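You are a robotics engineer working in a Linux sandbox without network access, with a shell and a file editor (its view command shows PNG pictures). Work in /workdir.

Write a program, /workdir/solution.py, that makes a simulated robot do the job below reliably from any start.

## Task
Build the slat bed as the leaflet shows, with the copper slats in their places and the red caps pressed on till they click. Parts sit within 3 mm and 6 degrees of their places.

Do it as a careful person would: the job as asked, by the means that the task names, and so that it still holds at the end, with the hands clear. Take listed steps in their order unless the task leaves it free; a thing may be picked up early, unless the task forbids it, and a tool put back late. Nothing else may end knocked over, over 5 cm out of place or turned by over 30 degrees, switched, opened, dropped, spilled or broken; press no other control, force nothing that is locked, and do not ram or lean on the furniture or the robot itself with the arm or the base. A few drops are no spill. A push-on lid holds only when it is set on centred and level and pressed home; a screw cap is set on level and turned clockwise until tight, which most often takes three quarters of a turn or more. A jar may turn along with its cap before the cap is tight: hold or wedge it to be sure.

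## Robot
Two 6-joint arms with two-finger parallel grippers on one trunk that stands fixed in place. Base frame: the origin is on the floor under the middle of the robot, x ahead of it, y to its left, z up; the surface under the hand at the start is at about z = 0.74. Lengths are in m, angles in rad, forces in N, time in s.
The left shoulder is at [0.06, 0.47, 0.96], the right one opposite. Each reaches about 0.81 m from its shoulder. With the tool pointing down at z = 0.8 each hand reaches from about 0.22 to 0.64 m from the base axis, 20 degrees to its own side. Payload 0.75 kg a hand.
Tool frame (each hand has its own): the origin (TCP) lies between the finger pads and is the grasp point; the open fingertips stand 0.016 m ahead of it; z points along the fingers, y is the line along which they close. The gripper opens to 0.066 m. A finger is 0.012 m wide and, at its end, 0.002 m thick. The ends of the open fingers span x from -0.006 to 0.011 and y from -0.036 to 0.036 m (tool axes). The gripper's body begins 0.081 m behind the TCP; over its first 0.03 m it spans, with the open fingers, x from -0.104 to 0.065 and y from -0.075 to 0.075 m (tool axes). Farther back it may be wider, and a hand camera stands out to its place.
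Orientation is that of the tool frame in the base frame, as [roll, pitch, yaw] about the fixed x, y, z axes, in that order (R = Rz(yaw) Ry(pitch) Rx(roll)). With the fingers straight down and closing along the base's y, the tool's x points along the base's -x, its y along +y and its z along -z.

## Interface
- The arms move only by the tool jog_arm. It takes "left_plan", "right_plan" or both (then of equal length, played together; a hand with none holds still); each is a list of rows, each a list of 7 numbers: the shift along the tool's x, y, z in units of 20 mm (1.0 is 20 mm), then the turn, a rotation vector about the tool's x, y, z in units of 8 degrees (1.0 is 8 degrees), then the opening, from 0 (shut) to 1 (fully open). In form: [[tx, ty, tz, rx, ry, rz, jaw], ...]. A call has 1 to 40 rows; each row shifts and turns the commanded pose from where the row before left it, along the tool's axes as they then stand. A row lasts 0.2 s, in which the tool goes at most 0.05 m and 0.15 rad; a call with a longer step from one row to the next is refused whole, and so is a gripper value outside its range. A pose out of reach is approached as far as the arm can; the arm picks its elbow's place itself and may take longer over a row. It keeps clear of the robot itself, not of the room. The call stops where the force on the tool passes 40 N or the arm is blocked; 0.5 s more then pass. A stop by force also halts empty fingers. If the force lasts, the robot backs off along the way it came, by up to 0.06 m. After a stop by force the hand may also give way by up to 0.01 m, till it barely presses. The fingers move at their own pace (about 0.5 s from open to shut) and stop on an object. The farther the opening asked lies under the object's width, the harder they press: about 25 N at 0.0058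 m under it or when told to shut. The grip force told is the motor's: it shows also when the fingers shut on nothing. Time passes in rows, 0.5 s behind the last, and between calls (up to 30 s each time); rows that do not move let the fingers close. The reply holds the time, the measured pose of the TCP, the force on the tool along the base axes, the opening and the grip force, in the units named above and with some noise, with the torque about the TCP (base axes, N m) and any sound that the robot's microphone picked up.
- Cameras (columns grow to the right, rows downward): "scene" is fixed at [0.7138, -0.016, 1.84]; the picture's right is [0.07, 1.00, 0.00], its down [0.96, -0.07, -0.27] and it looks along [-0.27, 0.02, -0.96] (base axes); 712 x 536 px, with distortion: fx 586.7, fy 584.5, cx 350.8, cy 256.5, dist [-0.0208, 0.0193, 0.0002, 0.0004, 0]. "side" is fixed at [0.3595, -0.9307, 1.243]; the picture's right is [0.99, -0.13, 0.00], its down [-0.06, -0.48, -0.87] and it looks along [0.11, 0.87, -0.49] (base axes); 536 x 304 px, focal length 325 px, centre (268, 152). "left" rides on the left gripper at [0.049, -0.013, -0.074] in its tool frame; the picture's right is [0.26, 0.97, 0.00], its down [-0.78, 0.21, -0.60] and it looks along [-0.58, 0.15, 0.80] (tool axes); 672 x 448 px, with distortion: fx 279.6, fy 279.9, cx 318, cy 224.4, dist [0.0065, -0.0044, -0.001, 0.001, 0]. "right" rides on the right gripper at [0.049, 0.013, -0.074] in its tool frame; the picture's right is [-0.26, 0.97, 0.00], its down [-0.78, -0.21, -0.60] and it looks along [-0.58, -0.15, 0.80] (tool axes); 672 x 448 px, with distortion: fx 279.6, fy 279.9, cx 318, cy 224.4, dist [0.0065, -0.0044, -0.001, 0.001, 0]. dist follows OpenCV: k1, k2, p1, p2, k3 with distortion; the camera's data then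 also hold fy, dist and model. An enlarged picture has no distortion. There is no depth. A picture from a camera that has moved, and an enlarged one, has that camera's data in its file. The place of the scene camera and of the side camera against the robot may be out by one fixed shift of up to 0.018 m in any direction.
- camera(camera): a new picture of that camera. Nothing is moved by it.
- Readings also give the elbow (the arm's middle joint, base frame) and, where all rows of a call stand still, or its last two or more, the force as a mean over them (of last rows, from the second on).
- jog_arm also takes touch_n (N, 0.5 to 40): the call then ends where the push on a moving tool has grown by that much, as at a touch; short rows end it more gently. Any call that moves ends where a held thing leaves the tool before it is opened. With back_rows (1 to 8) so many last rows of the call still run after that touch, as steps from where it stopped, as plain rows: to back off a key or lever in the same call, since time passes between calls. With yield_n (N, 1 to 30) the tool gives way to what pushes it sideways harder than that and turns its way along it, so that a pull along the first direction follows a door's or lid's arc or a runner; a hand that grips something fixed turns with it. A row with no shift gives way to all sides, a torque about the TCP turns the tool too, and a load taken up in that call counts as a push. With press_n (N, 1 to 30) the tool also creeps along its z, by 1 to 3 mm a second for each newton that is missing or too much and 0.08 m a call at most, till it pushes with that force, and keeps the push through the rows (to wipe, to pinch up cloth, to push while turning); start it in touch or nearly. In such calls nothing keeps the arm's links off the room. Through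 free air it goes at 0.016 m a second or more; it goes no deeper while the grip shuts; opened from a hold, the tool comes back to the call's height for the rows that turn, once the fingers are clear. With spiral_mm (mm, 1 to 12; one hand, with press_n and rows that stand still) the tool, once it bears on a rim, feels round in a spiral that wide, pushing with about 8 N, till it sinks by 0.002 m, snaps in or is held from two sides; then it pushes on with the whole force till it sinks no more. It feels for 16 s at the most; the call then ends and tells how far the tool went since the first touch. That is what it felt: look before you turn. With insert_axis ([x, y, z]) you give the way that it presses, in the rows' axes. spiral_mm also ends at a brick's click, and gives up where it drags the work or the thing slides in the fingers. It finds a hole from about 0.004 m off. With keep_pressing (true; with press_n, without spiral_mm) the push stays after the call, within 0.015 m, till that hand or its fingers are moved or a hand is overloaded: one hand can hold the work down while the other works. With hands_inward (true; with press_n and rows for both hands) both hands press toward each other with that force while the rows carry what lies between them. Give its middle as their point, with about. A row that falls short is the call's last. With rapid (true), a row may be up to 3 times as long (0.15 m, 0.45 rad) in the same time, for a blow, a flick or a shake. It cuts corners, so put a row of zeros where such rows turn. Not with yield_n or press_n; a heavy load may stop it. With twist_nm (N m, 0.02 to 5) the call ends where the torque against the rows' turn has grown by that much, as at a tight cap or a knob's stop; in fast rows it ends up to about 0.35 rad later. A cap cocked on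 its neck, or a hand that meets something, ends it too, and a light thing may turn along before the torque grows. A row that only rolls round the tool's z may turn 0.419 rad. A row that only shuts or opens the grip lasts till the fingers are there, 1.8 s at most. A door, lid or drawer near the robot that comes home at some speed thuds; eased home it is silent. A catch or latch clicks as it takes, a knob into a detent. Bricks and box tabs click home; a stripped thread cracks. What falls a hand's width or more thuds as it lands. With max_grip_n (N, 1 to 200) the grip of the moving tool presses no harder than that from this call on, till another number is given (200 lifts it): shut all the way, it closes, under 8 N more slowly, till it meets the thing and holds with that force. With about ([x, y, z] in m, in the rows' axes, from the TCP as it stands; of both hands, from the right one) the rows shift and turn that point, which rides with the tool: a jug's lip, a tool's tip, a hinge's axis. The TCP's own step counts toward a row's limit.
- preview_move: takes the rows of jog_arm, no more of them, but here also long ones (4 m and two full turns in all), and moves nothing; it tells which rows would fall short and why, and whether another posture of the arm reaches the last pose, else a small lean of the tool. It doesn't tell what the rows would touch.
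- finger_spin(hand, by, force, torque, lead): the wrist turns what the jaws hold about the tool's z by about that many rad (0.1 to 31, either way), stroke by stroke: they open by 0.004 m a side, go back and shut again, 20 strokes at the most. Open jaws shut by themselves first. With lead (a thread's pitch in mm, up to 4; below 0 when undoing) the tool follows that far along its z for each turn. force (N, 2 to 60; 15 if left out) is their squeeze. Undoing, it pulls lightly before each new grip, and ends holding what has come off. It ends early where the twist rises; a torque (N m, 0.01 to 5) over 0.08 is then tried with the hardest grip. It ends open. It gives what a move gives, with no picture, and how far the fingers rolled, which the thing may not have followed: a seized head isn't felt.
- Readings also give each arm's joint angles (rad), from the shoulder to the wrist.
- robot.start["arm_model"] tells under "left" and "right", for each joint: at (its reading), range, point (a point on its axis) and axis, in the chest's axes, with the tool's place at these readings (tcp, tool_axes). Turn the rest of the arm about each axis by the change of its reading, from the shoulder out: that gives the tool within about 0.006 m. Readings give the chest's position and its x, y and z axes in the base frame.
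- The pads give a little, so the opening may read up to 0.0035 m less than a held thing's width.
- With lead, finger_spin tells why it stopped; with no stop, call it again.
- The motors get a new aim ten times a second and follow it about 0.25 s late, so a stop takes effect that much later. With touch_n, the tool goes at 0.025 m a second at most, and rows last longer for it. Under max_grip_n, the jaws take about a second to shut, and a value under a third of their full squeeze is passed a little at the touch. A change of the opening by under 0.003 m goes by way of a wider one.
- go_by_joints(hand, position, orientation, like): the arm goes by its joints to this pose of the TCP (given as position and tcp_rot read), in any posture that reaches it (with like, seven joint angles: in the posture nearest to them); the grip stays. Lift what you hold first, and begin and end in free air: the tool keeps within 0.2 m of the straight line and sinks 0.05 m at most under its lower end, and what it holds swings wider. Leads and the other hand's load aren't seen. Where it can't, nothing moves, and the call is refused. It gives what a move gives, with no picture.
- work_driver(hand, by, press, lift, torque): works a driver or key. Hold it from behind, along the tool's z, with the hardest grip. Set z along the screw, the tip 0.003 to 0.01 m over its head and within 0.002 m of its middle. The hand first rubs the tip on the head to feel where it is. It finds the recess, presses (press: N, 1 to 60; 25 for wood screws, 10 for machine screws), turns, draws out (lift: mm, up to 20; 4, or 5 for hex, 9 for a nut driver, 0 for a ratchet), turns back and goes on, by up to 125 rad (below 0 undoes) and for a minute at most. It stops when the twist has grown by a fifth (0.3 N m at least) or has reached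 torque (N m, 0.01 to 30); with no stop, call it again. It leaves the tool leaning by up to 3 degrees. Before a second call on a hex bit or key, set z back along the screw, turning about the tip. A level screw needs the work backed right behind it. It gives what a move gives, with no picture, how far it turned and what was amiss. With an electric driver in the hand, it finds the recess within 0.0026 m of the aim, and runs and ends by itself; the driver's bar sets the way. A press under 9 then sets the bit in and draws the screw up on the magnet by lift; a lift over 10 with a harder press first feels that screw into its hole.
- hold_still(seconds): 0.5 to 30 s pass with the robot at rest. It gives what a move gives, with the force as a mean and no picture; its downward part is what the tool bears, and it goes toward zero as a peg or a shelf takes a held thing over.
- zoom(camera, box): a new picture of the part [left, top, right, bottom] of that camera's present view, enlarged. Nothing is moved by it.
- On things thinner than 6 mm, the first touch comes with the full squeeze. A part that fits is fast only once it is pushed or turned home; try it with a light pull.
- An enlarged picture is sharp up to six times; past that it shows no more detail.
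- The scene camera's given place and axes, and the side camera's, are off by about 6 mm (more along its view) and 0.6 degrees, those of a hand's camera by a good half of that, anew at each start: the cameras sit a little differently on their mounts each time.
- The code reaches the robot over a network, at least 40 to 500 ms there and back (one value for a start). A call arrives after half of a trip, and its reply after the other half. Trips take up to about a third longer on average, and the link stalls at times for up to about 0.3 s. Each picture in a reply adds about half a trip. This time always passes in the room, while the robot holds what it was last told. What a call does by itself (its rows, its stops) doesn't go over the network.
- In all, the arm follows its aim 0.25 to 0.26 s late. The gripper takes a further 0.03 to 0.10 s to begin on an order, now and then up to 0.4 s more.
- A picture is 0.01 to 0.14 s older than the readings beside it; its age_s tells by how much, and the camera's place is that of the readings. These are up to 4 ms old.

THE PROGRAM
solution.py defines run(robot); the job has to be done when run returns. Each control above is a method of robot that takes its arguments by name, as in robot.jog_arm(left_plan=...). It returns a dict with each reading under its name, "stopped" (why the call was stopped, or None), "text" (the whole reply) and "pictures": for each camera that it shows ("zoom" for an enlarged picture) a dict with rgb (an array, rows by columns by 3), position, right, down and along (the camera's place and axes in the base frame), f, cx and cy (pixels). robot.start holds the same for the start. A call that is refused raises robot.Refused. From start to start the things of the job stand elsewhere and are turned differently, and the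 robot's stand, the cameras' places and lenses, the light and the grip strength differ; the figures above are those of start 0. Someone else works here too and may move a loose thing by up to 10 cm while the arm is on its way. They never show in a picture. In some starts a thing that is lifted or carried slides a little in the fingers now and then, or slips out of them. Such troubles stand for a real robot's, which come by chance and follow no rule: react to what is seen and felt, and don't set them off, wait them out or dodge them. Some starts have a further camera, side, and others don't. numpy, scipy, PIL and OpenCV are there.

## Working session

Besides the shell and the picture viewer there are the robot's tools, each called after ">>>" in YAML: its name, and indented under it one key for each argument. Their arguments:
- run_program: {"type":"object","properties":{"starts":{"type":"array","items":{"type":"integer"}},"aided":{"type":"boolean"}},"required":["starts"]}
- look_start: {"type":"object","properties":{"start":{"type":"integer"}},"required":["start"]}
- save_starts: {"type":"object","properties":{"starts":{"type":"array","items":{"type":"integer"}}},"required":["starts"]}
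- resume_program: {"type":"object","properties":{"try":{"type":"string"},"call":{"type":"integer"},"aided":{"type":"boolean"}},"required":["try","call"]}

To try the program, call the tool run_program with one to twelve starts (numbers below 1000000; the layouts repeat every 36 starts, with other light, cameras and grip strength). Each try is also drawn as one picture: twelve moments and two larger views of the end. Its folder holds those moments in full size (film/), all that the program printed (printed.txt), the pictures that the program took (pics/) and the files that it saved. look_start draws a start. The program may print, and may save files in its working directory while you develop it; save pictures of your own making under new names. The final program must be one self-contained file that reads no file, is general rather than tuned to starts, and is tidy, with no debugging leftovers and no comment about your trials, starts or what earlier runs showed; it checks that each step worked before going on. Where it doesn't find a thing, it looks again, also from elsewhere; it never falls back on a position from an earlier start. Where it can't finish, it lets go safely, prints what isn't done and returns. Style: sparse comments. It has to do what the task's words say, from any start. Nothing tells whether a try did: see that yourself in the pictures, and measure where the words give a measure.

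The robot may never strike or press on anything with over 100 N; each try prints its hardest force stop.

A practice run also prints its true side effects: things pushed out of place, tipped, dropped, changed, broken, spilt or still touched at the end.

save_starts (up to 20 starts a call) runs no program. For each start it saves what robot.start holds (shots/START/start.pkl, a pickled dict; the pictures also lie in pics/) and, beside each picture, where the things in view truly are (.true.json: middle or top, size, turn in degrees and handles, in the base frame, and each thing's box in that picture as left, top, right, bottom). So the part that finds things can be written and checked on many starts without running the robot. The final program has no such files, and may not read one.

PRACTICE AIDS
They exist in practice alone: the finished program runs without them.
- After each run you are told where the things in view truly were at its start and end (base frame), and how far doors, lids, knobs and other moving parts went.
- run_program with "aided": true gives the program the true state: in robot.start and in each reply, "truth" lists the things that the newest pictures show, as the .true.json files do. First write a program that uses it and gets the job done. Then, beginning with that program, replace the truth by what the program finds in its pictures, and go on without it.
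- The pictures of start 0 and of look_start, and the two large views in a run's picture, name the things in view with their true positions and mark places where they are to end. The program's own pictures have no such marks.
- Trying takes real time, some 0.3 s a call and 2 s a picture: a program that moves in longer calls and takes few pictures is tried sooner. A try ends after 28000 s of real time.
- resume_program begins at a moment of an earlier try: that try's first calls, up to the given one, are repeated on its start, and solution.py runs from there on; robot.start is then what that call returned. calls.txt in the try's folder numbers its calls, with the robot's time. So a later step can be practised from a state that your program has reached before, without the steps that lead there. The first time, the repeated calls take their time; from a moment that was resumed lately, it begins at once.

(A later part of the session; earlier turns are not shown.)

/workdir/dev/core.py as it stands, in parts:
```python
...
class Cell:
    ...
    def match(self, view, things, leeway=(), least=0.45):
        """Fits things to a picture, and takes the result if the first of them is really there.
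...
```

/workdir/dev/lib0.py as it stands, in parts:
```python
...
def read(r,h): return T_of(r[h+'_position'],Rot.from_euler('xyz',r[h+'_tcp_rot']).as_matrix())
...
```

```bash
cd /workdir && cat dev/solution_wrapper.py; cat dev/wrap.py; cat src/d_cell.py
```

```text
import sys
sys.path.insert(0, '/workdir/dev')
import wrap
def run(robot): wrap.run(robot)
import os
os.environ['OMP_NUM_THREADS']=os.environ['OPENBLAS_NUM_THREADS']='1'
import sys,time,pickle,glob,traceback,functools,importlib.util,shutil
import numpy as np, cv2
np.set_printoptions(suppress=True,linewidth=220,precision=1)
shutil.copy('/workdir/dev/core.py','core_used.py') if os.path.basename(os.getcwd())!='workdir' else None
sys.path.insert(0,'/workdir/dev')
import core
from core import *
LOG=None; N=[0]; NOW=[0.0]; FITS=[0]; DEPTH=[0]
def log(*a):
    if a[0]=='  err': print(*a,end='',file=LOG,flush=True)
    else: print(f'\n[{N[0]:4d}]'+' '*DEPTH[0],*a,end='',file=LOG,flush=True)
def fmt(T): return '(%.1f %.1f %.1f | %.1f t%.1f)'%(*(T[:3,3]*1e3),np.degrees(yaw_of(T)),np.degrees(np.arccos(np.clip(abs(T[2,2]),0,1))))
def full(T):
    from scipy.spatial.transform import Rotation
    return '(%.1f %.1f %.1f | ypr %.1f %.1f %.1f)'%(*(T[:3,3]*1e3),*Rotation.from_matrix(T[:3,:3]).as_euler('ZYX',degrees=True))
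def gname(g):
    T=pose(R=rot_x(-g.spot.roll))@g.T; return 'x%.0f l%.0f t%.0f%s'%(carry(T,PAD)[0]*1e3,np.degrees(np.arcsin(T[0,2])),g.spot.tip,'E'*bool(g.spot.roll))
GLOB={k:v for k,v in vars(core).items() if isinstance(v,(Shape,Kind))}
GLOB.update({k+'.shape':v.shape for k,v in list(GLOB.items()) if isinstance(v,Kind) and v.shape is not FRAME})
IDS={id(v):k for k,v in GLOB.items()}
class P(pickle.Pickler):
    def persistent_id(s,o):
        if isinstance(o,Spy): return 'robot'
        if isinstance(o,np.ndarray) and o.dtype==np.uint8 and o.ndim==3: return ('img',)+o.shape
        return IDS.get(id(o))
class U(pickle.Unpickler):
    robot=None
    def persistent_load(s,k):
        if isinstance(k,tuple): return np.zeros(k[1:],'u1')
        return s.robot if k=='robot' else GLOB[k]
def dump(o,f):
    with open(f,'wb') as h: P(h).dump(o)
def load(f,robot=None):
    u=U(open(f,'rb')); u.robot=robot; return u.load()
class Spy:
    def __init__(s,r): s.r=r; s.start=r.start; s.Refused=r.Refused; s.f=open('calls.pkl','wb'); s.job=None; s.last=r.start
    def __getattr__(s,name):
        def call(**k):
            try: r=getattr(s.r,name)(**k)
            except s.Refused as e:
                N[0]+=1; log('REFUSED',name,e); raise
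            N[0]+=1; NOW[0]=r.get('time',NOW[0]); s.last=r
            slim={a:b for a,b in r.items() if a!='pictures'}
            aims={a.side:a.aim.copy() for a in s.job.arms} if s.job else None
            pickle.dump((N[0],name,k,slim,aims),s.f); s.f.flush()
            if name not in('camera','zoom'):
                sides=[h for h in('left','right') if h+'_plan' in k or k.get('hand')==h]
                snd=' | '.join(l for l in r['text'].split('\n') if not l.startswith(('time','left','right','chest','stopped')))[:120]
                log('.',name[:3],*[f"{h[0]} n{len(k.get(h+'_plan',[]))} F{np.array(r[h+'_force'])} o{r[h+'_opening']*1e3:.1f}" for h in sides],r['stopped'] or '',snd)
            return r
        return call
def overlay(fit,name,tag=''):
    v=fit.view; im=np.ascontiguousarray(v.rgb[...,::-1]); s=2 if BIG else 1
    if s>1: im=cv2.resize(im,None,fx=s,fy=s,interpolation=cv2.INTER_CUBIC)
    keep=fit.world.x.copy()
    for z,col in((np.zeros_like(fit.z),(255,0,255)),(fit.z,(0,255,0))):
        fit.world.x=fit.origin+fit.gain@z
        for k,(thing,pts,*_) in enumerate(getattr(fit,'sets',[])):
            if col[0] and k: continue
            for u in v.pixel(carry(thing.T,pts)):
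                if abs(u).max()<5000: cv2.circle(im,tuple(np.round(((u+.5)*s-.5)*16).astype(int).tolist()),10,col if k==0 else (255,255,0),-1,cv2.LINE_AA,4)
    fit.world.x=keep
    cv2.putText(im,tag,(4,im.shape[0]-6),0,.45,(0,255,255),1,cv2.LINE_AA)
    cv2.imwrite(name,im,[1,88])
QUIET=[False]; BIG=False; GOAL={}; MOVES=[]
def patch():
    oi=Fit.__init__; oid=Job.identify
    def identify(s,part,views,last,guesses):
        keep=[(v.log,v.maps) for v in views]; imgs=[cv2.imencode('.png',v.rgb)[1].tobytes() for v in views]
        for v in views: v.log=None; v.maps={}
        dump((s,part,views,last,guesses,imgs),f'hunt_{N[0]:04d}.pkl')
        for v,k in zip(views,keep): v.log,v.maps=k
        QUIET[0]=True
        try: r=oid(s,part,views,last,guesses)
        finally: QUIET[0]=False
        for v in views: v.unexplained=True; v.maps={}; s.fit_to(v,[part])
        return r
    Job.identify=identify
    def init(s,view,things,*a,**k):
        if QUIET[0]: return oi(s,view,things,*a,**k)
        job=SPY[0].job; FITS[0]+=1; tag=f'f/{N[0]:04d}_{FITS[0]:03d}'
        if SAVE: 
            rgb,lg,maps=view.rgb,view.log,view.maps; view.log=None; view.maps={}
            dump((job,view,things,cv2.imencode('.png',rgb)[1].tobytes()),tag+'.pkl'); view.log,view.maps=lg,maps
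        t0=time.time(); before=things[0].T; oi(s,view,things,*a,**k)
        keep=s.world.x.copy(); s.world.x=s.origin+s.gain@s.z; after=things[0].T; s.world.x=keep
        cam=next((a.side for a in job.arms if view.node.parent is a.camera),'scene')
        txt=f'{cam} f{view.f:.0f} '+' '.join(f'{t.name[:2] if i else t.name}:{s.share[t]:.2f}/{s.count[t]}' for i,t in enumerate(things[:6]))+f' z2={s.z@s.z:.0f}'
        log('fit',tag[2:],txt,'d',(after-before)[:3,3]*1e3,fmt(after),'%.1fs'%(time.time()-t0)); overlay(s,tag+'.jpg',txt)
    Fit.__init__=init
    def trace(cls,name,show=None,ck=False):
        f=getattr(cls,name,None)
        if f is None: return
        @functools.wraps(f)
        def g(s,*a,**k):
            SPY[0].job=s
            if ck: dump(s,f'ck_{NOW[0]:.2f}.pkl'); log('CK',f'{NOW[0]:.2f}')
            log(name,*[getattr(x,'side',None) or getattr(x,'name',None) or (fmt(x) if getattr(x,'shape',0)==(4,4) else '') for x in a]); DEPTH[0]+=1
            try:
                r=f(s,*a,**k)
                if show: log('->',name,show(s,r,*a))
                return r
            except Trouble as e:
                if not hasattr(e,'told'): e.told=1; log('TROUBLE',e); print(f'[{N[0]}] T:',str(e)[:90])
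                raise
            finally: DEPTH[0]-=1
        setattr(cls,name,g)
    for n in 'stand_up survey calibrate poise take release watch insert set_down move_cap stand_cap relay press slide grasp find locate recover'.split(): trace(Job,n)
    trace(Job,'place_frame'); trace(Job,'fit'); trace(Job,'fasten',lambda s,r,c,g:(c.clicked,s.offsets(c,g.seat).mean(0)*1e3)); trace(Job,'hunt',lambda s,r,p:(r,full(p.T),p.node.parent is not None))
    trace(Job,'frame_goal',lambda s,r:r is not None and fmt(s.frame.T)+fmt(r))
    trace(Job,'route',lambda s,r,*a:r and [(l.arm.side,gname(l.end.grip),'%.1f'%l.end.cost) for l in r])
    trace(Job,'inspect',lambda s,r,arm,p,*a:fmt(inv(s.frame.T)@p.T)+' doubt %.2f'%(1e3*doubt(p.node,s.frame.node,p.box())))
    om=Arm.miss
    def miss(s,T,marks):
        r=om(s,T,marks); log('miss',(carry(s.T,marks)-carry(T,marks)).mean(0)*1e3,np.array(r)*1e3); return r
    Arm.miss=miss
    ol=Arm.lead
    def lead(s,postures):
        if len(postures): GOAL[s.side]=(postures[-1],s.q,s.held.name if s.held else '',sys._getframe(2).f_code.co_name)
        return ol(s,postures)
    Arm.lead=lead
    osend=Cell.send
    def send(s,aims,*a,**k):
        osend(s,aims,*a,**k)
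        for arm in aims:
            g=GOAL.pop(arm.side,None)
            if g:
                MOVES.append((N[0],arm.side,*g,arm.q,arm.aim)); log('  err',(links(arm.q)[2]-links(g[0])[2])[:3,3]*1e3)
    Cell.send=send
SPY=[None]; SAVE=True
def run(robot,main=None):
    global LOG
    LOG=open('log.txt','w'); os.makedirs('f',exist_ok=True); patch(); spy=SPY[0]=Spy(robot); t0=time.time()
    try:
        if robot.start.get('time',1)>0:
            f=open('/workdir/dev/resume.txt').read().strip(); log('resume',f); NOW[0]=float(f.split('ck_')[1][:-4])
            job=load(f,spy); job.__dict__.setdefault('part',None); [t.__dict__.setdefault('homes',[]) for t in job.things]; spy.job=job
            N[0]=int([l for l in open(os.path.dirname(f)+'/log.txt') if f"CK {NOW[0]:.2f}" in l][0][1:5])
        else: job=Job(spy); spy.job=job
        (main or Job.build)(job)
    except Exception as e:
        log(traceback.format_exc()); print('EXC',repr(e)[:200],traceback.extract_tb(e.__traceback__)[-1][1:3])
    job=spy.job
    if job:
        dump(job,'end.pkl'); pickle.dump(MOVES,open('moves.pkl','wb'))
        for t in job.things: log('end',t.name,fmt(t.T),fmt(inv(job.frame.T)@t.T) if t.seat is not None else '')
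        print('calls',N[0],'sim %.0fs'%NOW[0],'real %.0fs'%(time.time()-t0),'todo',len(job.todo))


# ---------------------------------------------------------------- the robot

class Cell:
    """Moves the arms, takes pictures and keeps what is known of the table."""

    def __init__(self, robot):
        self.robot, self.world, start = robot, World(), robot.start
        self.arms = [Arm(self.world, start, side) for side in ("left", "right")]
        self.pictures = start["pictures"]
        self.scene = Node(self.world, camera_pose(self.pictures["scene"]), spread((11, 11, 14), 0.6))
        self.lenses = {name: Node(self.world, pose(), spread(0, 0)) for name in ("scene", "left", "right")}
        self.things, self.bounds = [], []
        self.adrift = True
        self.part = None        # the part being worked on

    def other(self, arm):
        return self.arms[arm is self.arms[0]]

    def bodies(self, *but):
        return [thing.body for thing in self.things if thing not in but]

    def arm_bodies(self):
        return [body for arm in self.arms for body in arm.bodies(loaded=False)]

    def fit_to(self, view, things):
        return Fit(view, things, lambda: self.bodies() + (view.arms or self.arm_bodies()))

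    def act(self, control, **arguments):
        try:
            reply = control(**arguments)
        except self.robot.Refused as refusal:
            stopped = str(refusal)
        else:
            stopped = reply["stopped"] or "".join(re.findall(r".*out of reach.*", reply["text"]))
            if self.part and re.search(r"heard:.*(snap|click)", reply["text"]):
                self.part.clicked = True
            for arm in self.arms:
                arm.update(reply)
        if stopped:
            self.adrift = True
            for arm in self.arms:
                arm.aim_at(arm.q)
            raise Trouble(stopped)

    def send(self, aims, wait=0):
        """Plays aims, given for one arm or both, after so many rows that leave time for the jaws."""
        rows = {arm: [[0] * 6] * wait + arm.rows(aims[arm]) for arm in aims}
        count = max(map(len, rows.values())) + 2
        plans = {arm.side + "_plan": [row + [arm.asked / FULL_OPENING] for row in (plan + [[0] * 6] * count)[:count]]
                 for arm, plan in rows.items()}
        for i in range(0, count, 40):
            self.act(self.robot.jog_arm, **{name: plan[i:i + 40] for name, plan in plans.items()})

    def move(self, arm, postures, opening=None):
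        if opening is not None:
            arm.asked = opening
        self.send({arm: arm.lead(postures)}, wait=0 if opening is None else 2)
        if arm.lost:
            raise Trouble(f"the {arm.held.name} is no longer in the hand")

    def jump(self, arm, q):
        """Goes to a posture by the joints, which also makes the commanded pose a known one."""
        T = pose(arm.shoulder) @ links(q)[2]
        angles = [np.arctan2(T[2, 1], T[2, 2]), -np.arcsin(T[2, 0]), yaw_of(T)]
        arm.aim_at(q)
        self.act(self.robot.go_by_joints, hand=arm.side, position=T[:3, 3].tolist(),
                 orientation=list(map(float, angles)), like=np.insert(q * arm.signs, 2, 0).tolist())

    def crowded(self, arm, postures, room=0.02):
        others = self.other(arm).bodies()
        return any(gap(arm.bodies(q), others, room) < room for q in postures[::-2])

    def rise(self, arm):
        """Postures that take the hand, or what it holds, up to where it can travel."""
        short = CRUISE - lowest(arm.bodies())
        if short < 3 * MM:
            return []
        clear = backed(arm.T, min(0.035, short))
        if arm.held or arm.solve(clear) is None:
            clear = arm.drawn_in(raised(arm.T, min(0.045, short)))
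        top = raised(clear, arm.T[2, 3] + short + MM - clear[2, 3])
        return arm.line(top) if arm.held and arm.solve(top) is not None else arm.line(clear, arm.drawn_in(top))

    def passage(self, arm, first, last, room):
        """A swing between two postures that keeps off the other arm, drawn in or turned aside if need be."""
        def detours(q):
            drawn_in = np.r_[q[0], -0.35, 1.95, q[3:]]
            aside = [q + np.r_[turn, -0.1, 0.15, 0, 0, 0] for turn in (0.3, -0.3, 0.6, -0.6)]
            return [[], [(q + drawn_in) / 2], [drawn_in]] + [[via] for via in aside]

        @functools.lru_cache(None)
        def leg(a, b):
            path = arm.swing(np.array(a), np.array(b))
            free = not self.crowded(arm, path, room) and all(gap(arm.bodies(q), bounds) > 0 for q in path[::2])
            return path if free else None

        bounds = self.bounds if all(gap(arm.bodies(q), self.bounds) > 0 for q in (first, last)) else []
        ways = [[first, *out, *back, last] for out in detours(first) for back in detours(last)]
        for stops in sorted(ways, key=lambda w: len(w) / 10 + np.linalg.norm(np.diff(w, axis=0)[:, :3], axis=1).sum()):
            legs = [(tuple(a), tuple(b)) for a, b in zip(stops, stops[1:])]
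            if all(leg(*ends) for ends in legs):
                return [q for ends in legs for q in leg(*ends)]
        return None

    def travel(self, arm, q, then=(), opening=None):
        """Goes up, over to a posture and on along straight lines; an idle other arm makes way."""
        up, onward, other = self.rise(arm), arm.line(*then, start=arm.bodies(q)[0][1]), self.other(arm)
        first = (up or [arm.q])[-1]
        if not (other.held or other.busy or q is arm.rest) and self.crowded(arm, up + arm.swing(first, q) + onward):
            self.travel(other, other.rest)
        path = self.passage(arm, first, q, 0.02) or self.passage(arm, first, q, 0.008)
        if path is None or self.crowded(arm, onward, 0.008):
            raise Trouble("the arms are in each other's way")
        if up and opening is not None:
            self.move(arm, up)
            up = []
        self.move(arm, up + path + onward, opening)

    def park(self):
        for arm in sorted(self.arms, key=lambda a: -a.T[2, 3]):
            if self.adrift or abs(arm.q - arm.rest).max() > 0.1:
                self.travel(arm, arm.rest, opening=None if arm.held else FULL_OPENING)
        if self.adrift:
            for arm in self.arms:
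                self.jump(arm, arm.rest)
            self.adrift = False

    def shoot(self, arm=None, focus=None):
        """A picture by the scene camera or a hand's, enlarged around the focus points if any."""
        if any(hand.held for hand in self.arms):        # a part that has caught may still be sliding in
            self.act(self.robot.hold_still, seconds=0.5)
        name = arm.side if arm else "scene"
        lens = self.lenses[name]
        if arm:
            lens.reset(pose(), JITTER, arm.camera)
        else:
            lens.reset(pose(), spread((0.3, 0.3, 1), 0.02), self.scene)
        picture = None
        if focus is not None:
            data, local = self.pictures[name], carry(inv(lens.T), focus)
            size = np.array(data["rgb"].shape[1::-1])
            u = (data["cx"], data["cy"]) + data["f"] * local[:, :2] / np.maximum(local[:, 2:], 0.03)
            half = size / 2 * max(1 / 6, (np.ptp(u, axis=0) / size).max())
            if (half < 0.4 * size).all():
                middle = np.clip((u.min(0) + u.max(0)) / 2, half, size - half)
                box = np.r_[middle - half, middle + half].tolist()
                picture = self.robot.zoom(camera=name, box=box)["pictures"]["zoom"]
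        return View(picture or self.robot.camera(camera=name)["pictures"][name], lens,
                    None if arm else self.arm_bodies())

    def rating(self, fit):
        """The share of its first thing's edges that a fit finds, or 0 if the fit cannot be right."""
        main = fit.things[0]
        shape = main.shape
        middle = carry(fit.T, shape.box.mean(0))
        places = [carry(inv(t.T), middle) for t in self.things if t.shape is shape and t is not main]
        on_twin = any(((at > shape.low - 2 * MM) & (at < shape.high + 2 * MM)).all() for at in places)
        sunk = lowest([(shape, fit.T)]) < TABLE - 4 * MM
        astray = any(t.shape is FRAME and fit.count[t] > 60 and fit.share[t] < 0.35 for t in fit.things)
        return 0 if fit.count[main] < 8 or on_twin or sunk or astray else fit.share[main]

    def match(self, view, things, leeway=(), least=0.45):
        """Fits things to a picture, and takes the result if the first of them is really there.

        A poor fit is tried again with the leeway: nodes and how much further they may have moved."""
        main, fit = things[0], self.fit_to(view, things)
        for node, sigma in leeway:
            if fit.count[main] >= 8 and self.rating(fit) < main.shape.usual:
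                tight = self.world.cov.copy()
                node.loosen(sigma)
                wider = self.fit_to(view, things)
                if self.rating(wider) > max(0.55, self.rating(fit) + 0.13):
                    fit = wider
                else:
                    self.world.cov = tight
        if self.rating(fit) < least:
            return False
        fit.accept()
        return True

    def around(self, thing, margin=0.02):
        return carry(thing.T, corners(*zip(thing.shape.low - margin, thing.shape.high + margin)))
```

```bash
cd /workdir && head -c 600 runs/034_start207/calls.txt; echo; ls runs/034_start207/pics | wc -l; ls runs/034_start207/pics | head -8; grep -c snap runs/034_start207/calls.txt
```

```text
1 3.6 s go_by_joints
2 7.3 s go_by_joints
3 7.5 s camera
4 7.9 s camera
5 8.5 s zoom
6 10.3 s zoom
7 11.8 s zoom
8 12.4 s zoom
9 12.8 s camera
10 14.0 s zoom
11 14.8 s zoom
12 15.5 s zoom
13 24.7 s jog_arm
14 26.0 s jog_arm
15 26.2 s camera
16 30.1 s jog_arm
17 30.4 s camera
18 37.1 s jog_arm
19 37.3 s camera
20 43.5 s jog_arm
21 43.6 s camera
22 47.3 s jog_arm
23 47.5 s camera
24 55.9 s jog_arm
25 56.1 s camera
26 74.0 s jog_arm
27 74.9 s jog_arm
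28 75.1 s camera
29 84.2 s jog_arm
30 86.9 s jog_arm
31 92.0 s jog_arm
32 92.2 s camera
33 100.6 s jog_arm
34 100.8 s camera
35 108.2 s jog_arm
36 1
908
000_left.json
000_left.png
000_right.json
000_right.png
000_scene.json
000_scene.png
000_side.json
000_side.png
0
```

```bash
cd /workdir && cat dev/lg.sh; sh dev/lg.sh 033_start70 335 372 'miss' | cut -c1-220
```

```text
#!/bin/sh
# lg.sh run from to : log lines of calls from..to
awk -v a=$2 -v b=$3 '/Traceback/{exit} /^\[/{n=substr($0,2,4)+0; if(n>=a&&n<=b) print}' /workdir/runs/$1/log.txt | grep -v "${4:-^$}" | sed 's/  */ /g' | cut -c1-180
[ 335] . jog l n9 F[ 0.3 -0.8 -4.8] o15.9 err [ 0. -0.5 -0.8]
[ 335] insert right steel slat (-91.0 0.0 29.6 | 90.0 t0.0)
[ 336] . jog l n40 F[8.4 3.9 1.3] o15.9 
[ 337] . jog l n24 F[-0.1 2.2 -1.8] o15.9 err [ 0.1 -0.3 -0.6]
[ 338] . jog r n40 F[1. 0.2 1.3] o2.2 
[ 339] . jog r n13 F[0.5 1.1 1.7] o2.2 err [ 0.1 -0.1 0. ]
[ 339] watch left steel slat 
[ 340] . jog l n40 F[-8.4 5.4 1.6] o65.7 
[ 341] . jog l n3 F[-6. 5.4 1. ] o65.7 err [-1. 1.4 0.1]
[ 341] inspect right steel slat
[ 342] . hol 
[ 343] fit 0343_178 left f955 steel slat:0.77/164 fr:0.81/77 co:0.98/1 co:0.75/20 z2=2 d [-0.4 -0.5 -0.2] (456.7 -172.6 799.3 | 179.7 t0.7) 0.2s
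[ 344] . hol 
[ 345] fit 0345_179 right f280 steel slat:0.86/79 fr:0.80/99 co:0.00/0 co:0.86/70 z2=2 d [ 0. -0.1 0. ] (456.6 -172.8 799.1 | 179.6 t1.0) 0.2s
[ 345] -> inspect (-92.6 1.6 59.2 | 89.4 t1.0) doubt 0.32
[ 346] . jog r n8 F[0.5 0.5 2.9] o2.2 err [ 0.6 -0.1 0.5]
[ 346] inspect right steel slat
[ 347] . hol 
[ 348] fit 0348_180 left f978 steel slat:0.70/128 fr:0.79/117 co:0.68/11 co:0.77/23 z2=3 d [-0.3 -0.2 -0.2] (458.3 -171.8 775.1 | 179.7 t0.3) 0.2s
[ 349] . hol 
[ 350] fit 0350_181 right f280 steel slat:0.87/79 fr:0.84/90 co:0.00/0 co:0.97/17 z2=1 d [-0. 0.1 0.1] (458.5 -171.5 774.8 | 180.0 t0.1) 0.1s
[ 350] -> inspect (-91.3 -0.4 34.8 | 89.8 t0.0) doubt 0.28
[ 351] . jog r n4 F[-1.3 -1.1 3.6] o2.2 err [-0. -0.1 1.7]
[ 351] release right 
[ 352] . jog r n4 F[ 0.7 0. -0.2] o9.1 
[ 353] . jog r n12 F[ 2. 1.2 -5.2] o9.1 err [0.1 1. 1.5]
[ 354] . jog r n4 F[ 1.8 1.6 -4.4] o65.9 
[ 354] inspect right steel slat
[ 355] fit 0355_182 left f982 steel slat:0.74/143 fr:0.79/158 co:0.68/18 co:0.78/23 z2=5 d [0.5 3.7 1.8] (459.1 -168.1 771.6 | -179.5 t1.8) 0.3s
[ 356] fit 0356_183 right f280 steel slat:0.33/120 fr:0.74/236 co:0.70/92 co:0.81/124 z2=3 d [-0. -0.1 -0.3] (459.0 -168.2 771.4 | -179.1 t0.9) 0.1s
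[ 356] fit 0356_184 right f280 steel slat:0.76/123 fr:0.73/237 co:0.70/102 co:0.81/126 z2=5 d [-0.3 0.3 -0.3] (458.7 -167.8 771.3 | 179.6 t5.7) 0.2s
[ 357] fit 0357_185 scene f2547 steel slat:0.57/109 fr:0.79/357 co:0.83/77 co:0.76/172 z2=5 d [-0.2 0.3 -0.2] (458.5 -167.6 771.1 | 179.9 t6.0) 0.1s
[ 357] fit 0357_186 scene f2547 steel slat:0.77/139 fr:0.79/358 co:0.82/77 co:0.76/173 z2=2 d [-0.4 2.1 -0.5] (458.4 -165.8 770.9 | 179.8 t8.5) 0.3s
[ 357] -> inspect (-85.6 -0.2 30.9 | 89.6 t8.4) doubt 1.03
[ 357] TROUBLE the steel slat does not sit right
[ 357] recover
[ 358] . jog l n40 F[1.5 7.8 1.9] o65.7 
[ 359] . jog l n3 F[1. 6.4 1. ] o65.7 err [ 0.5 0.4 -1.3]
[ 360] . jog r n40 F[ 1.4 -0.7 -4.8] o65.9 
[ 361] . jog r n21 F[ 0. -2.5 -1.2] o65.9 err [0.3 0.6 0.2]
[ 362] fit 0362_187 scene f1476 frame:0.77/643 co:0.75/185 co:0.78/179 st:0.85/128 st:0.74/162 co:0.89/131 z2=7 d [-0. -0. 0.] (457.9 -80.2 740.0 | 90.2 t0.1) 0.2s
[ 363] fit 0363_188 scene f1713 rack:0.72/344 st:0.83/133 st:0.88/133 st:0.89/136 st:0.89/138 z2=1 d [ 0. 0. -0.] (596.5 227.4 739.9 | 0.2 t0.0) 0.1s
[ 363] hunt steel slat
[ 364] watch right steel slat 
[ 365] . jog r n40 F[-6.9 -5.3 -1.8] o65.9 
[ 366] . jog r n3 F[-3.3 -2.7 0.2] o65.9 err [ 0. -0.4 1.6]
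[ 366] watch left steel slat 
[ 367] . jog l n40 F[-5.1 4.5 0.7] o65.7 
[ 368] . jog l n5 F[-6.4 7.9 -0.4] o65.7 err [ 0.4 0. -1.1]
[ 370] fit 0370_189 scene f1726 steel slat:0.86/145 z2=0 d [-0. -0. -0.] (458.6 -171.7 769.9 | 179.9 t0.1) 0.0s
[ 370] fit 0370_190 left f555 steel slat:0.75/124 z2=0 d [ 0. -0. 0.] (458.6 -171.7 769.9 | 179.9 t0.1) 0.0s
[ 370] fit 0370_191 right f280 steel slat:0.79/90 z2=0 d [0. 0. 0.] (458.6 -171.7 769.9 | 179.9 t0.1) 0.0s
[ 370] -> hunt (True, '(458.6 -171.7 769.9 | ypr 179.9 -0.0 0.1)', True)
[ 370] fit steel slat
[ 370] fit steel slat
[ 370] route steel slat (458.0 -119.1 769.6 | -179.8 t0.1)
[ 370] -> route [('left', 'x40 l-20 t18', '0.1'), ('right', 'x27 l-30 t18', '0.8')]
[ 370] take left steel slat (0.0 0.0 0.0 | 180.0 t0.0) 
[ 370] poise left steel slat (-46.2 -0.0 34.5 | -0.0 t20.0)
[ 371] . jog l n25 F[10. -7.4 -2.1] o65.7 err [-0.1 -0.9 0.8]
[ 372] fit 0372_192 left f280 steel slat:0.69/101 ra:0.77/112 st:0.79/95 z2=1 d [ 0.1 -0. -0. ] (597.2 162.1 748.8 | 0.3 t0.1) 0.2s
[ 372] grasp left steel slat (0.0 0.0 0.0 | 180.0 t0.0) 
```

```bash
cd /workdir && sh dev/lg.sh 033_start129 38 92 'xxx' | cut -c1-230
```

```text
[ 38] fit 0038_054 right f280 frame:0.77/352 tr:0.73/179 co:0.65/152 co:0.64/123 fe:0.90/85 fe:0.88/94 z2=5 d [-0.6 0.2 -0. ] (490.3 2.8 740.0 | -27.9 t0.0) 0.3s
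[ 39] . jog r n27 F[-10.7 -3.8 -1.8] o66.0 err [ 0.1 0.1 -0. ]
[ 40] fit 0040_055 right f280 frame:0.77/280 tr:0.76/173 co:0.73/175 co:0.70/230 fe:0.70/220 fe:0.77/223 z2=1 d [ 0. 0.1 -0. ] (490.3 2.9 740.0 | -27.9 t0.0) 0.3s
[ 40] fit 0040_056 right f280 frame:0.78/285 z2=1 d [-1.4 -0.4 0. ] (492.4 2.5 740.1 | -27.7 t0.1) 0.1s
[ 40] fit 0040_057 right f280 frame:0.78/422 tr:0.66/54 co:0.63/32 co:0.66/17 fe:0.00/0 fe:0.89/4 z2=5 d [ 0. -0.5 -0. ] (492.4 2.0 740.1 | -27.7 t0.0) 0.2s
[ 40] fit 0040_058 right f280 frame:0.76/179 tr:0.72/77 co:0.70/204 co:0.79/224 fe:0.78/177 fe:0.92/181 z2=4 d [-2. -0. -0.1] (490.4 1.9 740.0 | -27.9 t0.0) 0.4s
[ 40] fit 0040_059 right f280 frame:0.71/240 tr:0.73/130 co:0.79/158 co:0.77/224 fe:0.92/206 fe:0.92/202 z2=3 d [0.5 0.6 0. ] (490.9 2.5 740.0 | -27.8 t0.0) 0.4s
[ 40] fit 0040_060 right f280 frame:0.77/352 tr:0.72/179 co:0.64/152 co:0.63/123 fe:0.90/85 fe:0.88/94 z2=5 d [-0.6 0.2 -0. ] (490.3 2.7 740.0 | -27.9 t0.0) 0.5s
[ 40] fit 0040_061 right f280 frame:0.77/280 tr:0.76/173 co:0.73/175 co:0.70/230 fe:0.70/220 fe:0.77/223 z2=1 d [ 0. 0.1 -0. ] (490.3 2.9 740.0 | -27.9 t0.0) 0.5s
[ 40] fit 0040_062 right f280 frame:0.79/419 z2=2 d [-0.9 -1.1 0. ] (492.9 1.8 740.1 | -27.7 t0.1) 0.6s
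[ 40] fit 0040_063 right f280 frame:0.74/187 tr:0.73/77 co:0.70/201 co:0.78/221 fe:0.78/177 fe:0.92/177 z2=4 d [-0.7 -0.1 -0.1] (492.2 1.7 740.0 | -27.7 t0.0) 1.4s
[ 40] fit 0040_064 right f280 frame:0.71/243 tr:0.73/128 co:0.76/162 co:0.76/223 fe:0.92/206 fe:0.92/202 z2=3 d [-0.2 0.5 -0. ] (492.0 2.2 740.0 | -27.7 t0.0) 0.7s
[ 40] fit 0040_065 right f280 frame:0.76/350 tr:0.73/180 co:0.65/152 co:0.64/121 fe:0.90/84 fe:0.88/93 z2=7 d [-1.2 0.4 0. ] (490.8 2.6 740.0 | -27.8 t0.0) 0.9s
[ 40] fit 0040_066 right f280 frame:0.77/281 tr:0.76/173 co:0.73/175 co:0.70/230 fe:0.69/220 fe:0.77/223 z2=2 d [-0.1 0.3 -0. ] (490.7 2.9 740.0 | -27.8 t0.0) 0.6s
[ 40] fit 0040_067 right f280 frame:0.77/293 tr:0.66/106 co:0.70/192 co:0.76/182 fe:0.00/0 fe:0.00/0 z2=2 d [-0.3 -0. -0. ] (490.4 2.9 740.0 | -27.9 t0.1) 0.8s
[ 40] fit 0040_068 right f280 frame:0.77/188 z2=1 d [-1. -0.6 -0. ] (492.8 2.3 740.1 | -27.7 t0.0) 0.3s
[ 40] fit 0040_069 right f280 frame:0.71/243 tr:0.71/130 co:0.76/162 co:0.75/225 fe:0.92/206 fe:0.92/202 z2=6 d [ 0. -0.9 -0.1] (492.8 1.4 740.1 | -27.7 t0.0) 1.1s
[ 40] fit 0040_070 right f280 frame:0.77/351 tr:0.75/177 co:0.65/152 co:0.62/114 fe:0.90/84 fe:0.88/90 z2=8 d [-0.9 0.5 -0. ] (491.9 1.9 740.1 | -27.7 t0.0) 1.2s
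[ 40] fit 0040_071 right f280 frame:0.77/287 tr:0.73/175 co:0.73/173 co:0.70/230 fe:0.68/220 fe:0.77/223 z2=3 d [-0.6 0.5 -0. ] (491.3 2.4 740.0 | -27.8 t0.0) 1.0s
[ 40] fit 0040_072 right f280 frame:0.77/293 tr:0.66/106 co:0.71/192 co:0.76/182 fe:0.00/0 fe:0.00/0 z2=2 d [-0.7 0.4 -0. ] (490.6 2.8 740.0 | -27.9 t0.0) 0.9s
[ 40] fit 0040_073 right f280 frame:0.79/433 tr:0.67/55 co:0.65/35 co:0.68/20 fe:0.00/0 fe:0.89/5 z2=2 d [-0.1 -0.2 -0. ] (490.5 2.7 740.0 | -27.9 t0.0) 0.5s
[ 40] fit 0040_074 right f280 frame:0.71/253 z2=1 d [-1.7 -0.7 -0. ] (492.1 2.3 740.1 | -27.8 t0.1) 0.4s
[ 40] fit 0040_075 right f280 frame:0.78/354 tr:0.76/177 co:0.64/152 co:0.63/120 fe:0.90/113 fe:0.88/98 z2=7 d [-1.2 -1. -0. ] (490.9 1.3 740.1 | -27.8 t0.0) 0.6s
[ 40] fit 0040_076 right f280 frame:0.78/284 tr:0.73/173 co:0.72/168 co:0.70/230 fe:0.68/220 fe:0.77/223 z2=6 d [ 0.4 1.2 -0. ] (491.2 2.5 740.0 | -27.8 t0.0) 0.5s
[ 40] fit 0040_077 right f280 frame:0.77/292 tr:0.66/106 co:0.71/192 co:0.76/182 fe:0.00/0 fe:0.00/0 z2=2 d [-0.7 0.5 -0. ] (490.5 3.0 740.0 | -27.9 t0.0) 0.4s
[ 40] fit 0040_078 right f280 frame:0.78/433 tr:0.67/55 co:0.64/35 co:0.70/21 fe:0.00/0 fe:0.88/5 z2=2 d [-0.3 -0.5 -0. ] (490.2 2.5 740.0 | -27.9 t0.0) 0.4s
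[ 40] fit 0040_079 right f280 frame:0.76/174 tr:0.73/77 co:0.70/210 co:0.79/226 fe:0.77/177 fe:0.91/181 z2=3 d [-0. 0.1 -0. ] (490.2 2.6 740.0 | -27.9 t0.0) 0.2s
[ 40] fit 0040_080 right f280 frame:0.79/357 z2=2 d [-1.5 -1. 0. ] (492.3 1.9 740.1 | -27.7 t0.1) 0.3s
[ 40] fit 0040_081 right f280 frame:0.77/291 tr:0.74/173 co:0.72/159 co:0.70/230 fe:0.71/260 fe:0.76/223 z2=3 d [ 0.5 -0. -0.1] (492.8 1.9 740.1 | -27.7 t0.0) 0.9s
[ 40] fit 0040_082 right f280 frame:0.77/292 tr:0.66/105 co:0.71/191 co:0.77/182 fe:0.00/0 fe:0.00/0 z2=5 d [-1.5 0.9 -0. ] (491.3 2.7 740.1 | -27.8 t0.1) 0.4s
[ 40] fit 0040_083 right f280 frame:0.78/431 tr:0.66/56 co:0.65/35 co:0.72/18 fe:0.00/0 fe:0.89/5 z2=3 d [-0.3 -0.1 -0. ] (490.9 2.6 740.0 | -27.9 t0.1) 0.3s
[ 40] fit 0040_084 right f280 frame:0.76/175 tr:0.73/77 co:0.70/208 co:0.79/224 fe:0.78/177 fe:0.91/179 z2=3 d [-0.1 0. -0. ] (490.8 2.6 740.0 | -27.9 t0.1) 0.4s
[ 40] fit 0040_085 right f280 frame:0.72/238 tr:0.73/132 co:0.79/159 co:0.77/235 fe:0.92/206 fe:0.92/202 z2=1 d [0. 0. 0.] (490.8 2.6 740.0 | -27.9 t0.0) 0.2s
[ 40] fit 0040_086 right f280 frame:0.75/297 z2=1 d [-0.5 -0.1 0. ] (493.3 2.8 740.1 | -27.7 t0.1) 0.4s
[ 40] fit 0040_087 right f280 frame:0.77/292 tr:0.67/107 co:0.71/193 co:0.76/182 fe:0.00/0 fe:0.00/0 z2=3 d [-0.8 -0.6 0. ] (492.5 2.3 740.1 | -27.7 t0.1) 0.6s
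[ 40] fit 0040_088 right f280 frame:0.79/425 tr:0.67/57 co:0.65/35 co:0.71/19 fe:0.99/1 fe:0.88/8 z2=4 d [-1.3 -0.4 -0.1] (491.3 1.8 740.1 | -27.8 t0.1) 0.5s
[ 40] fit 0040_089 right f280 frame:0.75/177 tr:0.72/78 co:0.70/204 co:0.79/222 fe:0.78/177 fe:0.92/184 z2=4 d [-0.4 0.3 -0. ] (490.8 2.1 740.0 | -27.8 t0.1) 0.7s
[ 40] fit 0040_090 right f280 frame:0.71/240 tr:0.73/132 co:0.78/161 co:0.76/238 fe:0.92/206 fe:0.92/202 z2=3 d [0.3 0.2 0. ] (491.1 2.4 740.0 | -27.8 t0.0) 0.6s
[ 40] fit 0040_091 right f280 frame:0.78/355 tr:0.73/181 co:0.64/152 co:0.64/125 fe:0.90/87 fe:0.89/94 z2=5 d [-0.6 0.3 -0. ] (490.5 2.7 740.0 | -27.9 t0.0) 0.5s
[ 41] . jog r n40 F[ 1.7 -8.1 2.5] o66.0 err [ 1.1 -0.5 -0.4]
[ 42] find cap cap cap cap
[ 43] locate cap 
[ 44] fit 0044_092 scene f4354 cap:0.74/42 z2=0 d [0.8 0.9 0. ] (298.5 -281.6 740.0 | 0.2 t0.0) 0.4s
[ 44] locate cap 
[ 45] fit 0045_093 scene f4341 cap:0.71/44 z2=0 d [ 0.7 0.8 -0. ] (326.8 -516.9 740.0 | 0.2 t0.0) 0.3s
[ 45] locate cap 
[ 46] fit 0046_094 scene f4338 cap:0.76/40 z2=0 d [ 0.4 0.3 -0. ] (401.2 -512.0 740.0 | 0.2 t0.0) 0.4s
[ 46] locate cap 
[ 47] fit 0047_095 scene f4341 cap:0.74/40 z2=0 d [ 0.3 0.8 -0. ] (457.4 -531.4 740.0 | 0.2 t0.0) 0.2s
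[ 47] place_frame
[ 47] frame_goal
[ 47] -> frame_goal (490.8 2.7 740.0 | -27.9 t0.0)(410.8 52.7 740.0 | -27.9 t0.0)
[ 47] slide (410.8 52.7 740.0 | -27.9 t0.0)
[ 47] poise left frame (-107.0 88.2 36.5 | 180.0 t0.0)
[ 48] . jog l n40 F[-8. 6.6 1.3] o66.1 
[ 49] . jog l n5 F[-1.9 2.1 1.5] o66.1 err [ 1.7 -0.5 0. ]
[ 50] fit 0050_096 left f280 frame:0.70/368 z2=1 d [-0.5 -0.1 0. ] (490.4 2.6 740.0 | -27.8 t0.1) 0.2s
[ 50] poise right frame (-113.0 -88.2 36.5 | -0.0 t0.0)
[ 51] . jog r n40 F[-7.1 -7.9 -0.8] o66.0 
[ 52] . jog r n10 F[-4.1 -6. 0.5] o66.0 err [0.4 0.3 0.5]
[ 53] fit 0053_097 right f280 frame:0.74/352 z2=0 d [0.2 0.5 0. ] (490.6 3.1 740.1 | -27.8 t0.1) 0.2s
[ 53] grasp left frame (0.0 0.0 0.0 | -0.0 t0.0) 
[ 54] . jog l n14 F[-1.3 1.5 3. ] o21.7 err [0.2 0.1 0.2]
[ 54] miss [0.2 0.2 0.3] [0.2 0.3]
[ 55] . jog l n4 F[-0.2 0. 5.3] o4.0 
[ 55] grasp right frame (0.0 0.0 0.0 | 180.0 t0.0) 
[ 56] . jog r n14 F[1.1 2.6 4.1] o22.0 err [0.5 0.4 1.3]
[ 56] miss [0.6 0.4 1.4] [0.7 1.4]
[ 57] . jog r n4 F[-4.6 -7.2 4.4] o4.0 
[ 57] miss [0. 0. 0.] [0. 0.]
[ 57] miss [0. 0. 0.] [0. 0.]
[ 58] . jog l n7 F[ 19.9 -17.3 -13.3] o4.0 r n7 F[ -2.2 -10.6 1. ] o4.0 err [ 7.8 -4.5 -0.1] err [11.4 -7. 0.2]
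[ 59] fit 0059_098 scene f1849 frame:0.81/337 z2=1 d [1.8 1.3 0. ] (480.8 11.8 740.0 | -26.6 t0.0) 0.7s
[ 59] miss [ 7.9 -4.9 0.1] [9.3 0.1]
[ 59] miss [11.6 -7.1 0.2] [13.6 0.2]
[ 60] . jog l n7 F[ 16.8 -14.2 -16.4] o4.0 r n7 F[ -0.5 -10.8 1. ] o4.0 err [ 7.7 -3. 0.6] err [15. -7.8 -0.1]
[ 61] fit 0061_099 scene f1856 frame:0.82/341 z2=0 d [1. 1.2 0. ] (462.4 26.7 740.0 | -25.8 t0.0) 0.3s
[ 61] miss [ 7.8 -3.4 0.8] [8.5 0.8]
[ 61] miss [15.3 -7.8 -0.1] [17.2 0.1]
[ 62] . jog l n7 F[ 16.7 -15.2 -15.4] o4.0 r n7 F[ 3.6 -4.5 3.5] o4.1 err [ 8.8 -2.5 1.1] err [19.5 -9. 0. ]
[ 63] fit 0063_100 scene f1863 frame:0.78/340 z2=0 d [0.6 0.3 0. ] (444.3 39.6 740.0 | -25.5 t0.0) 0.2s
[ 63] miss [ 8.9 -2.9 1.3] [9.3 1.3]
[ 63] miss [19.9 -9. 0.1] [21.8 0.1]
[ 64] . jog l n7 F[ 16.2 -13. -15.1] o4.0 r n7 F[ 1.9 -10.1 1.7] o4.6 err [10.3 -1.5 1.3] err [ 25.3 -10.4 -0.2]
[ 65] fit 0065_101 scene f1870 frame:0.79/343 z2=0 d [-0. -0.1 0. ] (426.2 51.6 740.0 | -25.6 t0.0) 0.3s
[ 65] miss [10.4 -1.9 1.5] [10.6 1.5]
[ 65] miss [ 25.7 -10.5 -0.1] [27.8 0.1]
[ 66] . jog l n7 F[ 11.5 -8.6 -14.3] o4.2 r n7 F[ 2.6 -12.1 1.9] o5.3 err [10.8 -0.1 1.4] err [ 30.3 -11.9 -0.2]
[ 67] fit 0067_102 scene f1873 frame:0.80/345 z2=0 d [-0.3 -0.7 -0. ] (415.2 56.8 740.0 | -26.0 t0.0) 0.2s
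[ 67] miss [10.9 -0.4 1.6] [10.9 1.6]
[ 67] miss [ 30.7 -12. -0.1] [33. 0.1]
[ 68] . jog l n7 F[ 6.2 -3.4 -15.7] o4.9 r n7 F[ 5.6 -8.2 0.6] o5.6 err [8.9 2.4 1.7] err [ 32.6 -12.1 -0.6]
[ 69] fit 0069_103 scene f1872 frame:0.79/344 z2=0 d [ 0. -0.3 -0. ] (412.6 57.5 740.0 | -26.2 t0.0) 0.3s
[ 70] . jog l n5 F[-0.9 0.2 -6.8] o4.2 r n5 F[ 2.8 4.8 -1.3] o5.0 
[ 71] . jog l n4 F[ 1.4 -0.3 -0.3] o22.0 
[ 71] TROUBLE left hand out of reach, approached as far as the arm can: row 1 (row 1: the arm can't take that pose from this posture; short by 0.0 m and 0.052 rad)
[ 71] recover
[ 72] . jog l n4 F[-0.6 -0.3 0.2] o29.1 
[ 73] . jog r n4 F[1.9 5.3 0. ] o11.3 
[ 74] . jog l n13 F[-0.2 -0.1 -6.3] o29.1 err [ 3.6 -3.1 9.7]
[ 75] . jog l n40 F[ 1. 3.9 -0.3] o66.0 
[ 76] . jog l n5 F[ 0.7 4.9 -0.2] o66.0 err [ 2.7 -1.3 -3.9]
[ 77] . jog r n13 F[ 0.8 2.1 -5.1] o11.3 err [ 2.4 2.9 15.2]
[ 78] . jog r n40 F[ 3.2 -6.7 -0.4] o65.7 
[ 79] . jog r n13 F[ 1.2 -6.6 0.8] o65.7 err [-24.7 2.9 -14.7]
[ 80] . go_ l n0 F[0.7 1.7 1.6] o66.0 
[ 81] . go_ r n0 F[ 1. 1.2 -3.4] o65.7 
[ 82] fit 0082_104 scene f1871 frame:0.83/586 z2=0 d [ 0. 0.1 -0. ] (412.7 57.6 740.0 | -26.3 t0.0) 0.0s
[ 82] place_frame
[ 82] frame_goal
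[ 82] -> frame_goal False
[ 82] fit pan
[ 82] route pan (412.7 57.6 746.9 | -26.3 t0.0)
[ 82] -> route [('right', 'x20 l-10 t4', '1.4')]
[ 82] take right pan (0.0 0.0 0.0 | 0.0 t0.0) 
[ 82] poise right pan (24.7 35.8 21.3 | 180.0 t10.0)
[ 83] . jog r n35 F[-12.5 -2.6 -0.4] o65.7 err [-0. -0.3 0.3]
[ 84] fit 0084_105 right f280 pan:0.74/230 z2=3 d [-0.7 -0.6 -0.2] (546.2 -407.0 744.8 | 0.0 t0.1) 0.1s
[ 84] grasp right pan (0.0 0.0 0.0 | 0.0 t0.0) 
[ 85] . jog r n15 F[1.5 0.6 1.3] o20.6 err [ 0.9 -0.8 0.7]
[ 85] miss [ 1. -0.8 0.5] [1.3 0.5]
[ 86] . jog r n4 F[-8.2 -1.7 2.3] o2.5 
[ 86] insert right pan (-0.0 0.0 6.9 | 180.0 t0.0)
[ 87] . jog r n40 F[0.2 0.7 1. ] o2.5 
[ 88] . jog r n7 F[-3.6 -8.3 0.6] o2.5 err [-0.9 -1. -2.5]
[ 88] watch left pan 
[ 89] . jog l n40 F[-8.8 1.2 0.6] o66.0 
[ 90] . jog l n5 F[-8.3 1.8 0.6] o66.0 err [ 1. 1.2 -0.5]
[ 90] inspect right pan
[ 91] . hol 
[ 92] fit 0092_106 left f758 pan:0.78/271 fr:0.72/247 z2=4 d [-0.6 0.1 0.1] (410.5 56.3 756.2 | 154.0 t1.0) 0.3s
```

```bash
cd /workdir && cat > dev/t60.py <<'E'
import glob,re
for f in sorted(glob.glob('runs/0[23]*/log.txt')):
    if int(f.split('/')[1][:3])<22: continue
    L=open(f).read().split('\n'); out=[]; on=False; rel=False
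    for l in L:
        m=re.match(r'\[ *(\d+)\] +(.*)',l)
        if not m: continue
        t=m.group(2)
        if t.startswith('insert') and ' pan ' in t: on=True; out=[]
        if t.startswith('fit comb'): on=False
        if on and t.startswith('release'): out.append('R')
        if on and t.startswith('-> inspect'): out.append(re.sub(r' \| (\S+) t\S+\) doubt',r' \1',t[12:]))
    end=[l for l in L if ' end pan' in l]
    print(f.split('/')[1],len(out),' | '.join(out[-3:]),'  END',end[0].split(')')[1] if end else '')
E
python dev/t60.py | cut -c1-200
```

```text
022_start0 0    END  (-0.4 -0.1 6.9 | -0.1 t0.1
023_start36 4 -1.1 -0.9 7.1 0.2 0.31 | R | -1.1 -0.9 6.9 0.2 0.38   END  (-1.0 -0.7 7.0 | 0.2 t0.1
023_start37 4 1.1 -0.5 6.8 -180.0 0.30 | R | 1.2 -0.7 6.7 179.9 0.28   END  (1.0 -1.0 6.9 | 179.9 t0.0
023_start40 4 -1.0 -1.1 7.0 0.1 0.28 | R | -0.9 -0.4 7.1 0.1 0.32   END  (-0.8 -0.3 7.0 | 0.2 t0.1
023_start50 4 -0.5 -0.7 7.5 -179.9 0.35 | R | -0.3 -1.1 7.0 -180.0 0.37   END  (-0.3 -1.1 6.9 | 180.0 t0.1
023_start54 4 0.2 0.4 6.7 -179.8 0.25 | R | 0.1 -0.0 6.9 -179.9 0.34   END  (0.0 -0.0 6.9 | -179.8 t0.0
023_start58 4 0.2 0.3 7.2 -0.0 0.30 | R | 0.0 1.1 7.0 -0.4 0.35   END  (-0.0 1.2 7.0 | -0.4 t0.1
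023_start67 4 0.8 0.9 7.7 179.8 0.32 | R | -2.5 2.3 1.4 -179.6 0.47   END  
023_start71 4 0.0 -0.4 6.5 -0.1 0.25 | R | 0.2 0.5 6.8 0.0 0.35   END  (0.0 0.5 6.8 | 0.1 t0.1
024_start36 0    END  
024_start40 0    END  
024_start54 0    END  
024_start67 0    END  
025_start36 4 -0.4 -0.6 7.2 0.2 0.30 | R | -0.3 -0.5 6.9 0.1 0.38   END  (-0.2 -0.3 7.0 | 0.1 t0.1
025_start37 4 0.7 1.1 6.7 -179.8 0.30 | R | 0.8 0.8 6.7 180.0 0.28   END  (0.4 0.8 6.7 | -179.9 t0.3
025_start40 6 -1.3 -1.2 7.1 0.1 0.29 | R | -1.2 -0.9 7.0 0.0 0.37   END  (-1.3 -0.9 6.9 | 0.1 t0.3
025_start67 4 0.9 1.4 6.8 180.0 0.32 | R | 0.6 0.1 6.7 -179.9 0.27   END  (0.9 0.4 6.5 | -179.8 t0.3
026_start74 4 -0.3 0.1 7.0 0.2 0.27 | R | -0.3 0.2 7.0 0.2 0.31   END  (-0.0 0.2 7.0 | 0.2 t0.0
026_start77 4 -1.1 -0.0 6.8 0.0 0.27 | R | -0.6 0.0 7.2 -0.3 0.26   END  (-0.4 -0.1 7.3 | -0.2 t0.3
026_start78 6 -1.1 0.4 7.2 0.2 0.24 | R | -1.0 0.5 6.9 0.1 0.35   END  (-0.9 0.4 6.9 | 0.1 t0.0
026_start80 4 -0.7 0.2 7.1 0.1 0.26 | R | -0.5 0.4 7.0 -0.0 0.32   END  (-0.5 0.4 7.0 | -0.0 t0.1
026_start81 4 -1.1 0.5 7.3 0.1 0.26 | R | -1.0 0.4 7.1 0.1 0.33   END  (-0.9 0.5 7.2 | 0.2 t0.2
026_start82 0    END  
026_start83 4 -0.5 -0.3 6.9 0.2 0.35 | R | -0.5 0.3 6.8 0.1 0.28   END  (-0.5 0.3 6.8 | 0.1 t0.0
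026_start84 4 0.4 -0.1 7.0 0.1 0.33 | R | 0.4 0.1 7.0 0.0 0.37   END  (0.4 0.1 7.0 | -0.0 t0.0
028_start121 4 -0.3 -0.2 7.4 -179.7 0.30 | R | -0.3 -0.6 7.2 -179.8 0.28   END  (-0.3 -0.6 7.3 | -179.7 t0.1
028_start122 4 -0.3 -0.4 6.6 0.0 0.35 | R | -0.2 0.2 6.8 0.0 0.29   END  (-0.1 0.2 6.8 | -0.0 t0.2
028_start123 4 -0.7 -0.1 7.2 -179.8 0.29 | R | -0.6 -0.3 7.0 -179.8 0.27   END  (-0.4 -0.4 7.0 | -179.7 t0.1
028_start124 4 -0.2 1.0 7.3 -179.8 0.36 | R | -0.1 0.9 7.0 -179.8 0.29   END  (-0.0 0.8 7.0 | -179.8 t0.1
028_start125 4 0.6 -0.6 7.4 -0.1 0.37 | R | 0.9 -0.6 7.1 -0.3 0.23   END  (1.4 -0.7 7.3 | -0.3 t0.1
028_start126 4 0.6 0.8 6.8 179.8 0.34 | R | 0.6 0.4 6.7 179.3 0.28   END  (0.6 0.4 6.7 | 179.3 t0.3
028_start127 0    END  
028_start154 4 0.3 0.1 7.2 0.2 0.27 | R | 0.2 -0.1 7.0 0.2 0.31   END  (0.4 -0.1 7.0 | 0.2 t0.0
030_start157 0    END  
030_start161 4 0.2 -0.6 6.8 0.0 0.37 | R | 0.7 -0.4 7.2 -0.2 0.24   END  (0.7 -0.4 7.2 | -0.2 t0.3
030_start163 4 0.3 0.5 6.7 -0.2 0.33 | R | 0.2 1.4 7.0 -0.6 0.35   END  (0.3 1.4 6.9 | -0.6 t0.1
030_start56 4 -0.7 0.4 6.6 180.0 0.28 | R | -1.3 0.6 7.1 179.6 0.26   END  (-1.6 0.8 7.3 | 179.7 t0.2
030_start57 4 -0.1 0.3 7.2 -179.8 0.37 | R | -0.0 -0.2 7.1 -179.8 0.31   END  (-0.0 -0.2 7.0 | -179.7 t0.3
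030_start59 4 0.7 1.0 7.9 0.1 0.33 | R | 0.6 1.7 7.0 -0.1 0.35   END  (0.8 1.5 6.8 | -0.0 t0.2
030_start60 4 -0.2 0.5 7.1 0.1 0.28 | R | -0.3 0.5 7.0 -0.0 0.35   END  (-0.2 0.6 7.0 | 0.0 t0.1
030_start94 6 -0.3 -1.1 6.6 -0.1 0.26 | R | -0.5 -0.6 7.0 -0.4 0.35   END  (-0.5 -0.7 7.0 | -0.4 t0.1
031_start57 0    END  
032_start57 0    END  
033_start129 4 -1.0 0.5 7.3 179.9 0.29 | R | 0.3 2.1 7.0 179.9 0.31   END  (0.2 2.0 6.9 | 179.9 t0.2
033_start51 4 0.1 0.2 7.2 -0.1 0.33 | R | 0.3 0.1 7.2 -0.1 0.32   END  (0.8 0.1 7.2 | -0.1 t0.1
033_start61 4 1.3 -0.1 7.0 0.3 0.33 | R | 1.5 0.2 7.0 -0.1 0.34   END  (1.8 0.2 7.0 | -0.1 t0.1
033_start64 4 -1.2 -0.5 6.5 -0.1 0.34 | R | -1.2 -0.1 6.7 -0.2 0.28   END  (-1.2 -0.1 6.7 | -0.1 t0.1
033_start68 4 0.6 0.5 7.4 0.1 0.35 | R | 1.6 0.6 7.0 -0.3 0.24   END  (1.7 0.5 7.1 | -0.3 t0.2
033_start70 6 -0.3 0.3 6.8 -0.4 0.28 | R | -0.2 0.5 6.8 -0.4 0.37   END  (0.0 0.5 6.9 | -0.5 t0.1
033_start76 4 -0.5 1.6 7.1 -0.0 0.31 | R | -0.4 1.7 7.0 -0.0 0.37   END  (-0.3 1.7 7.0 | -0.1 t0.1
033_start95 4 0.6 0.1 6.9 0.0 0.39 | R | 0.4 1.0 7.0 -0.2 0.35   END  (0.5 1.0 7.0 | -0.3 t0.2
```

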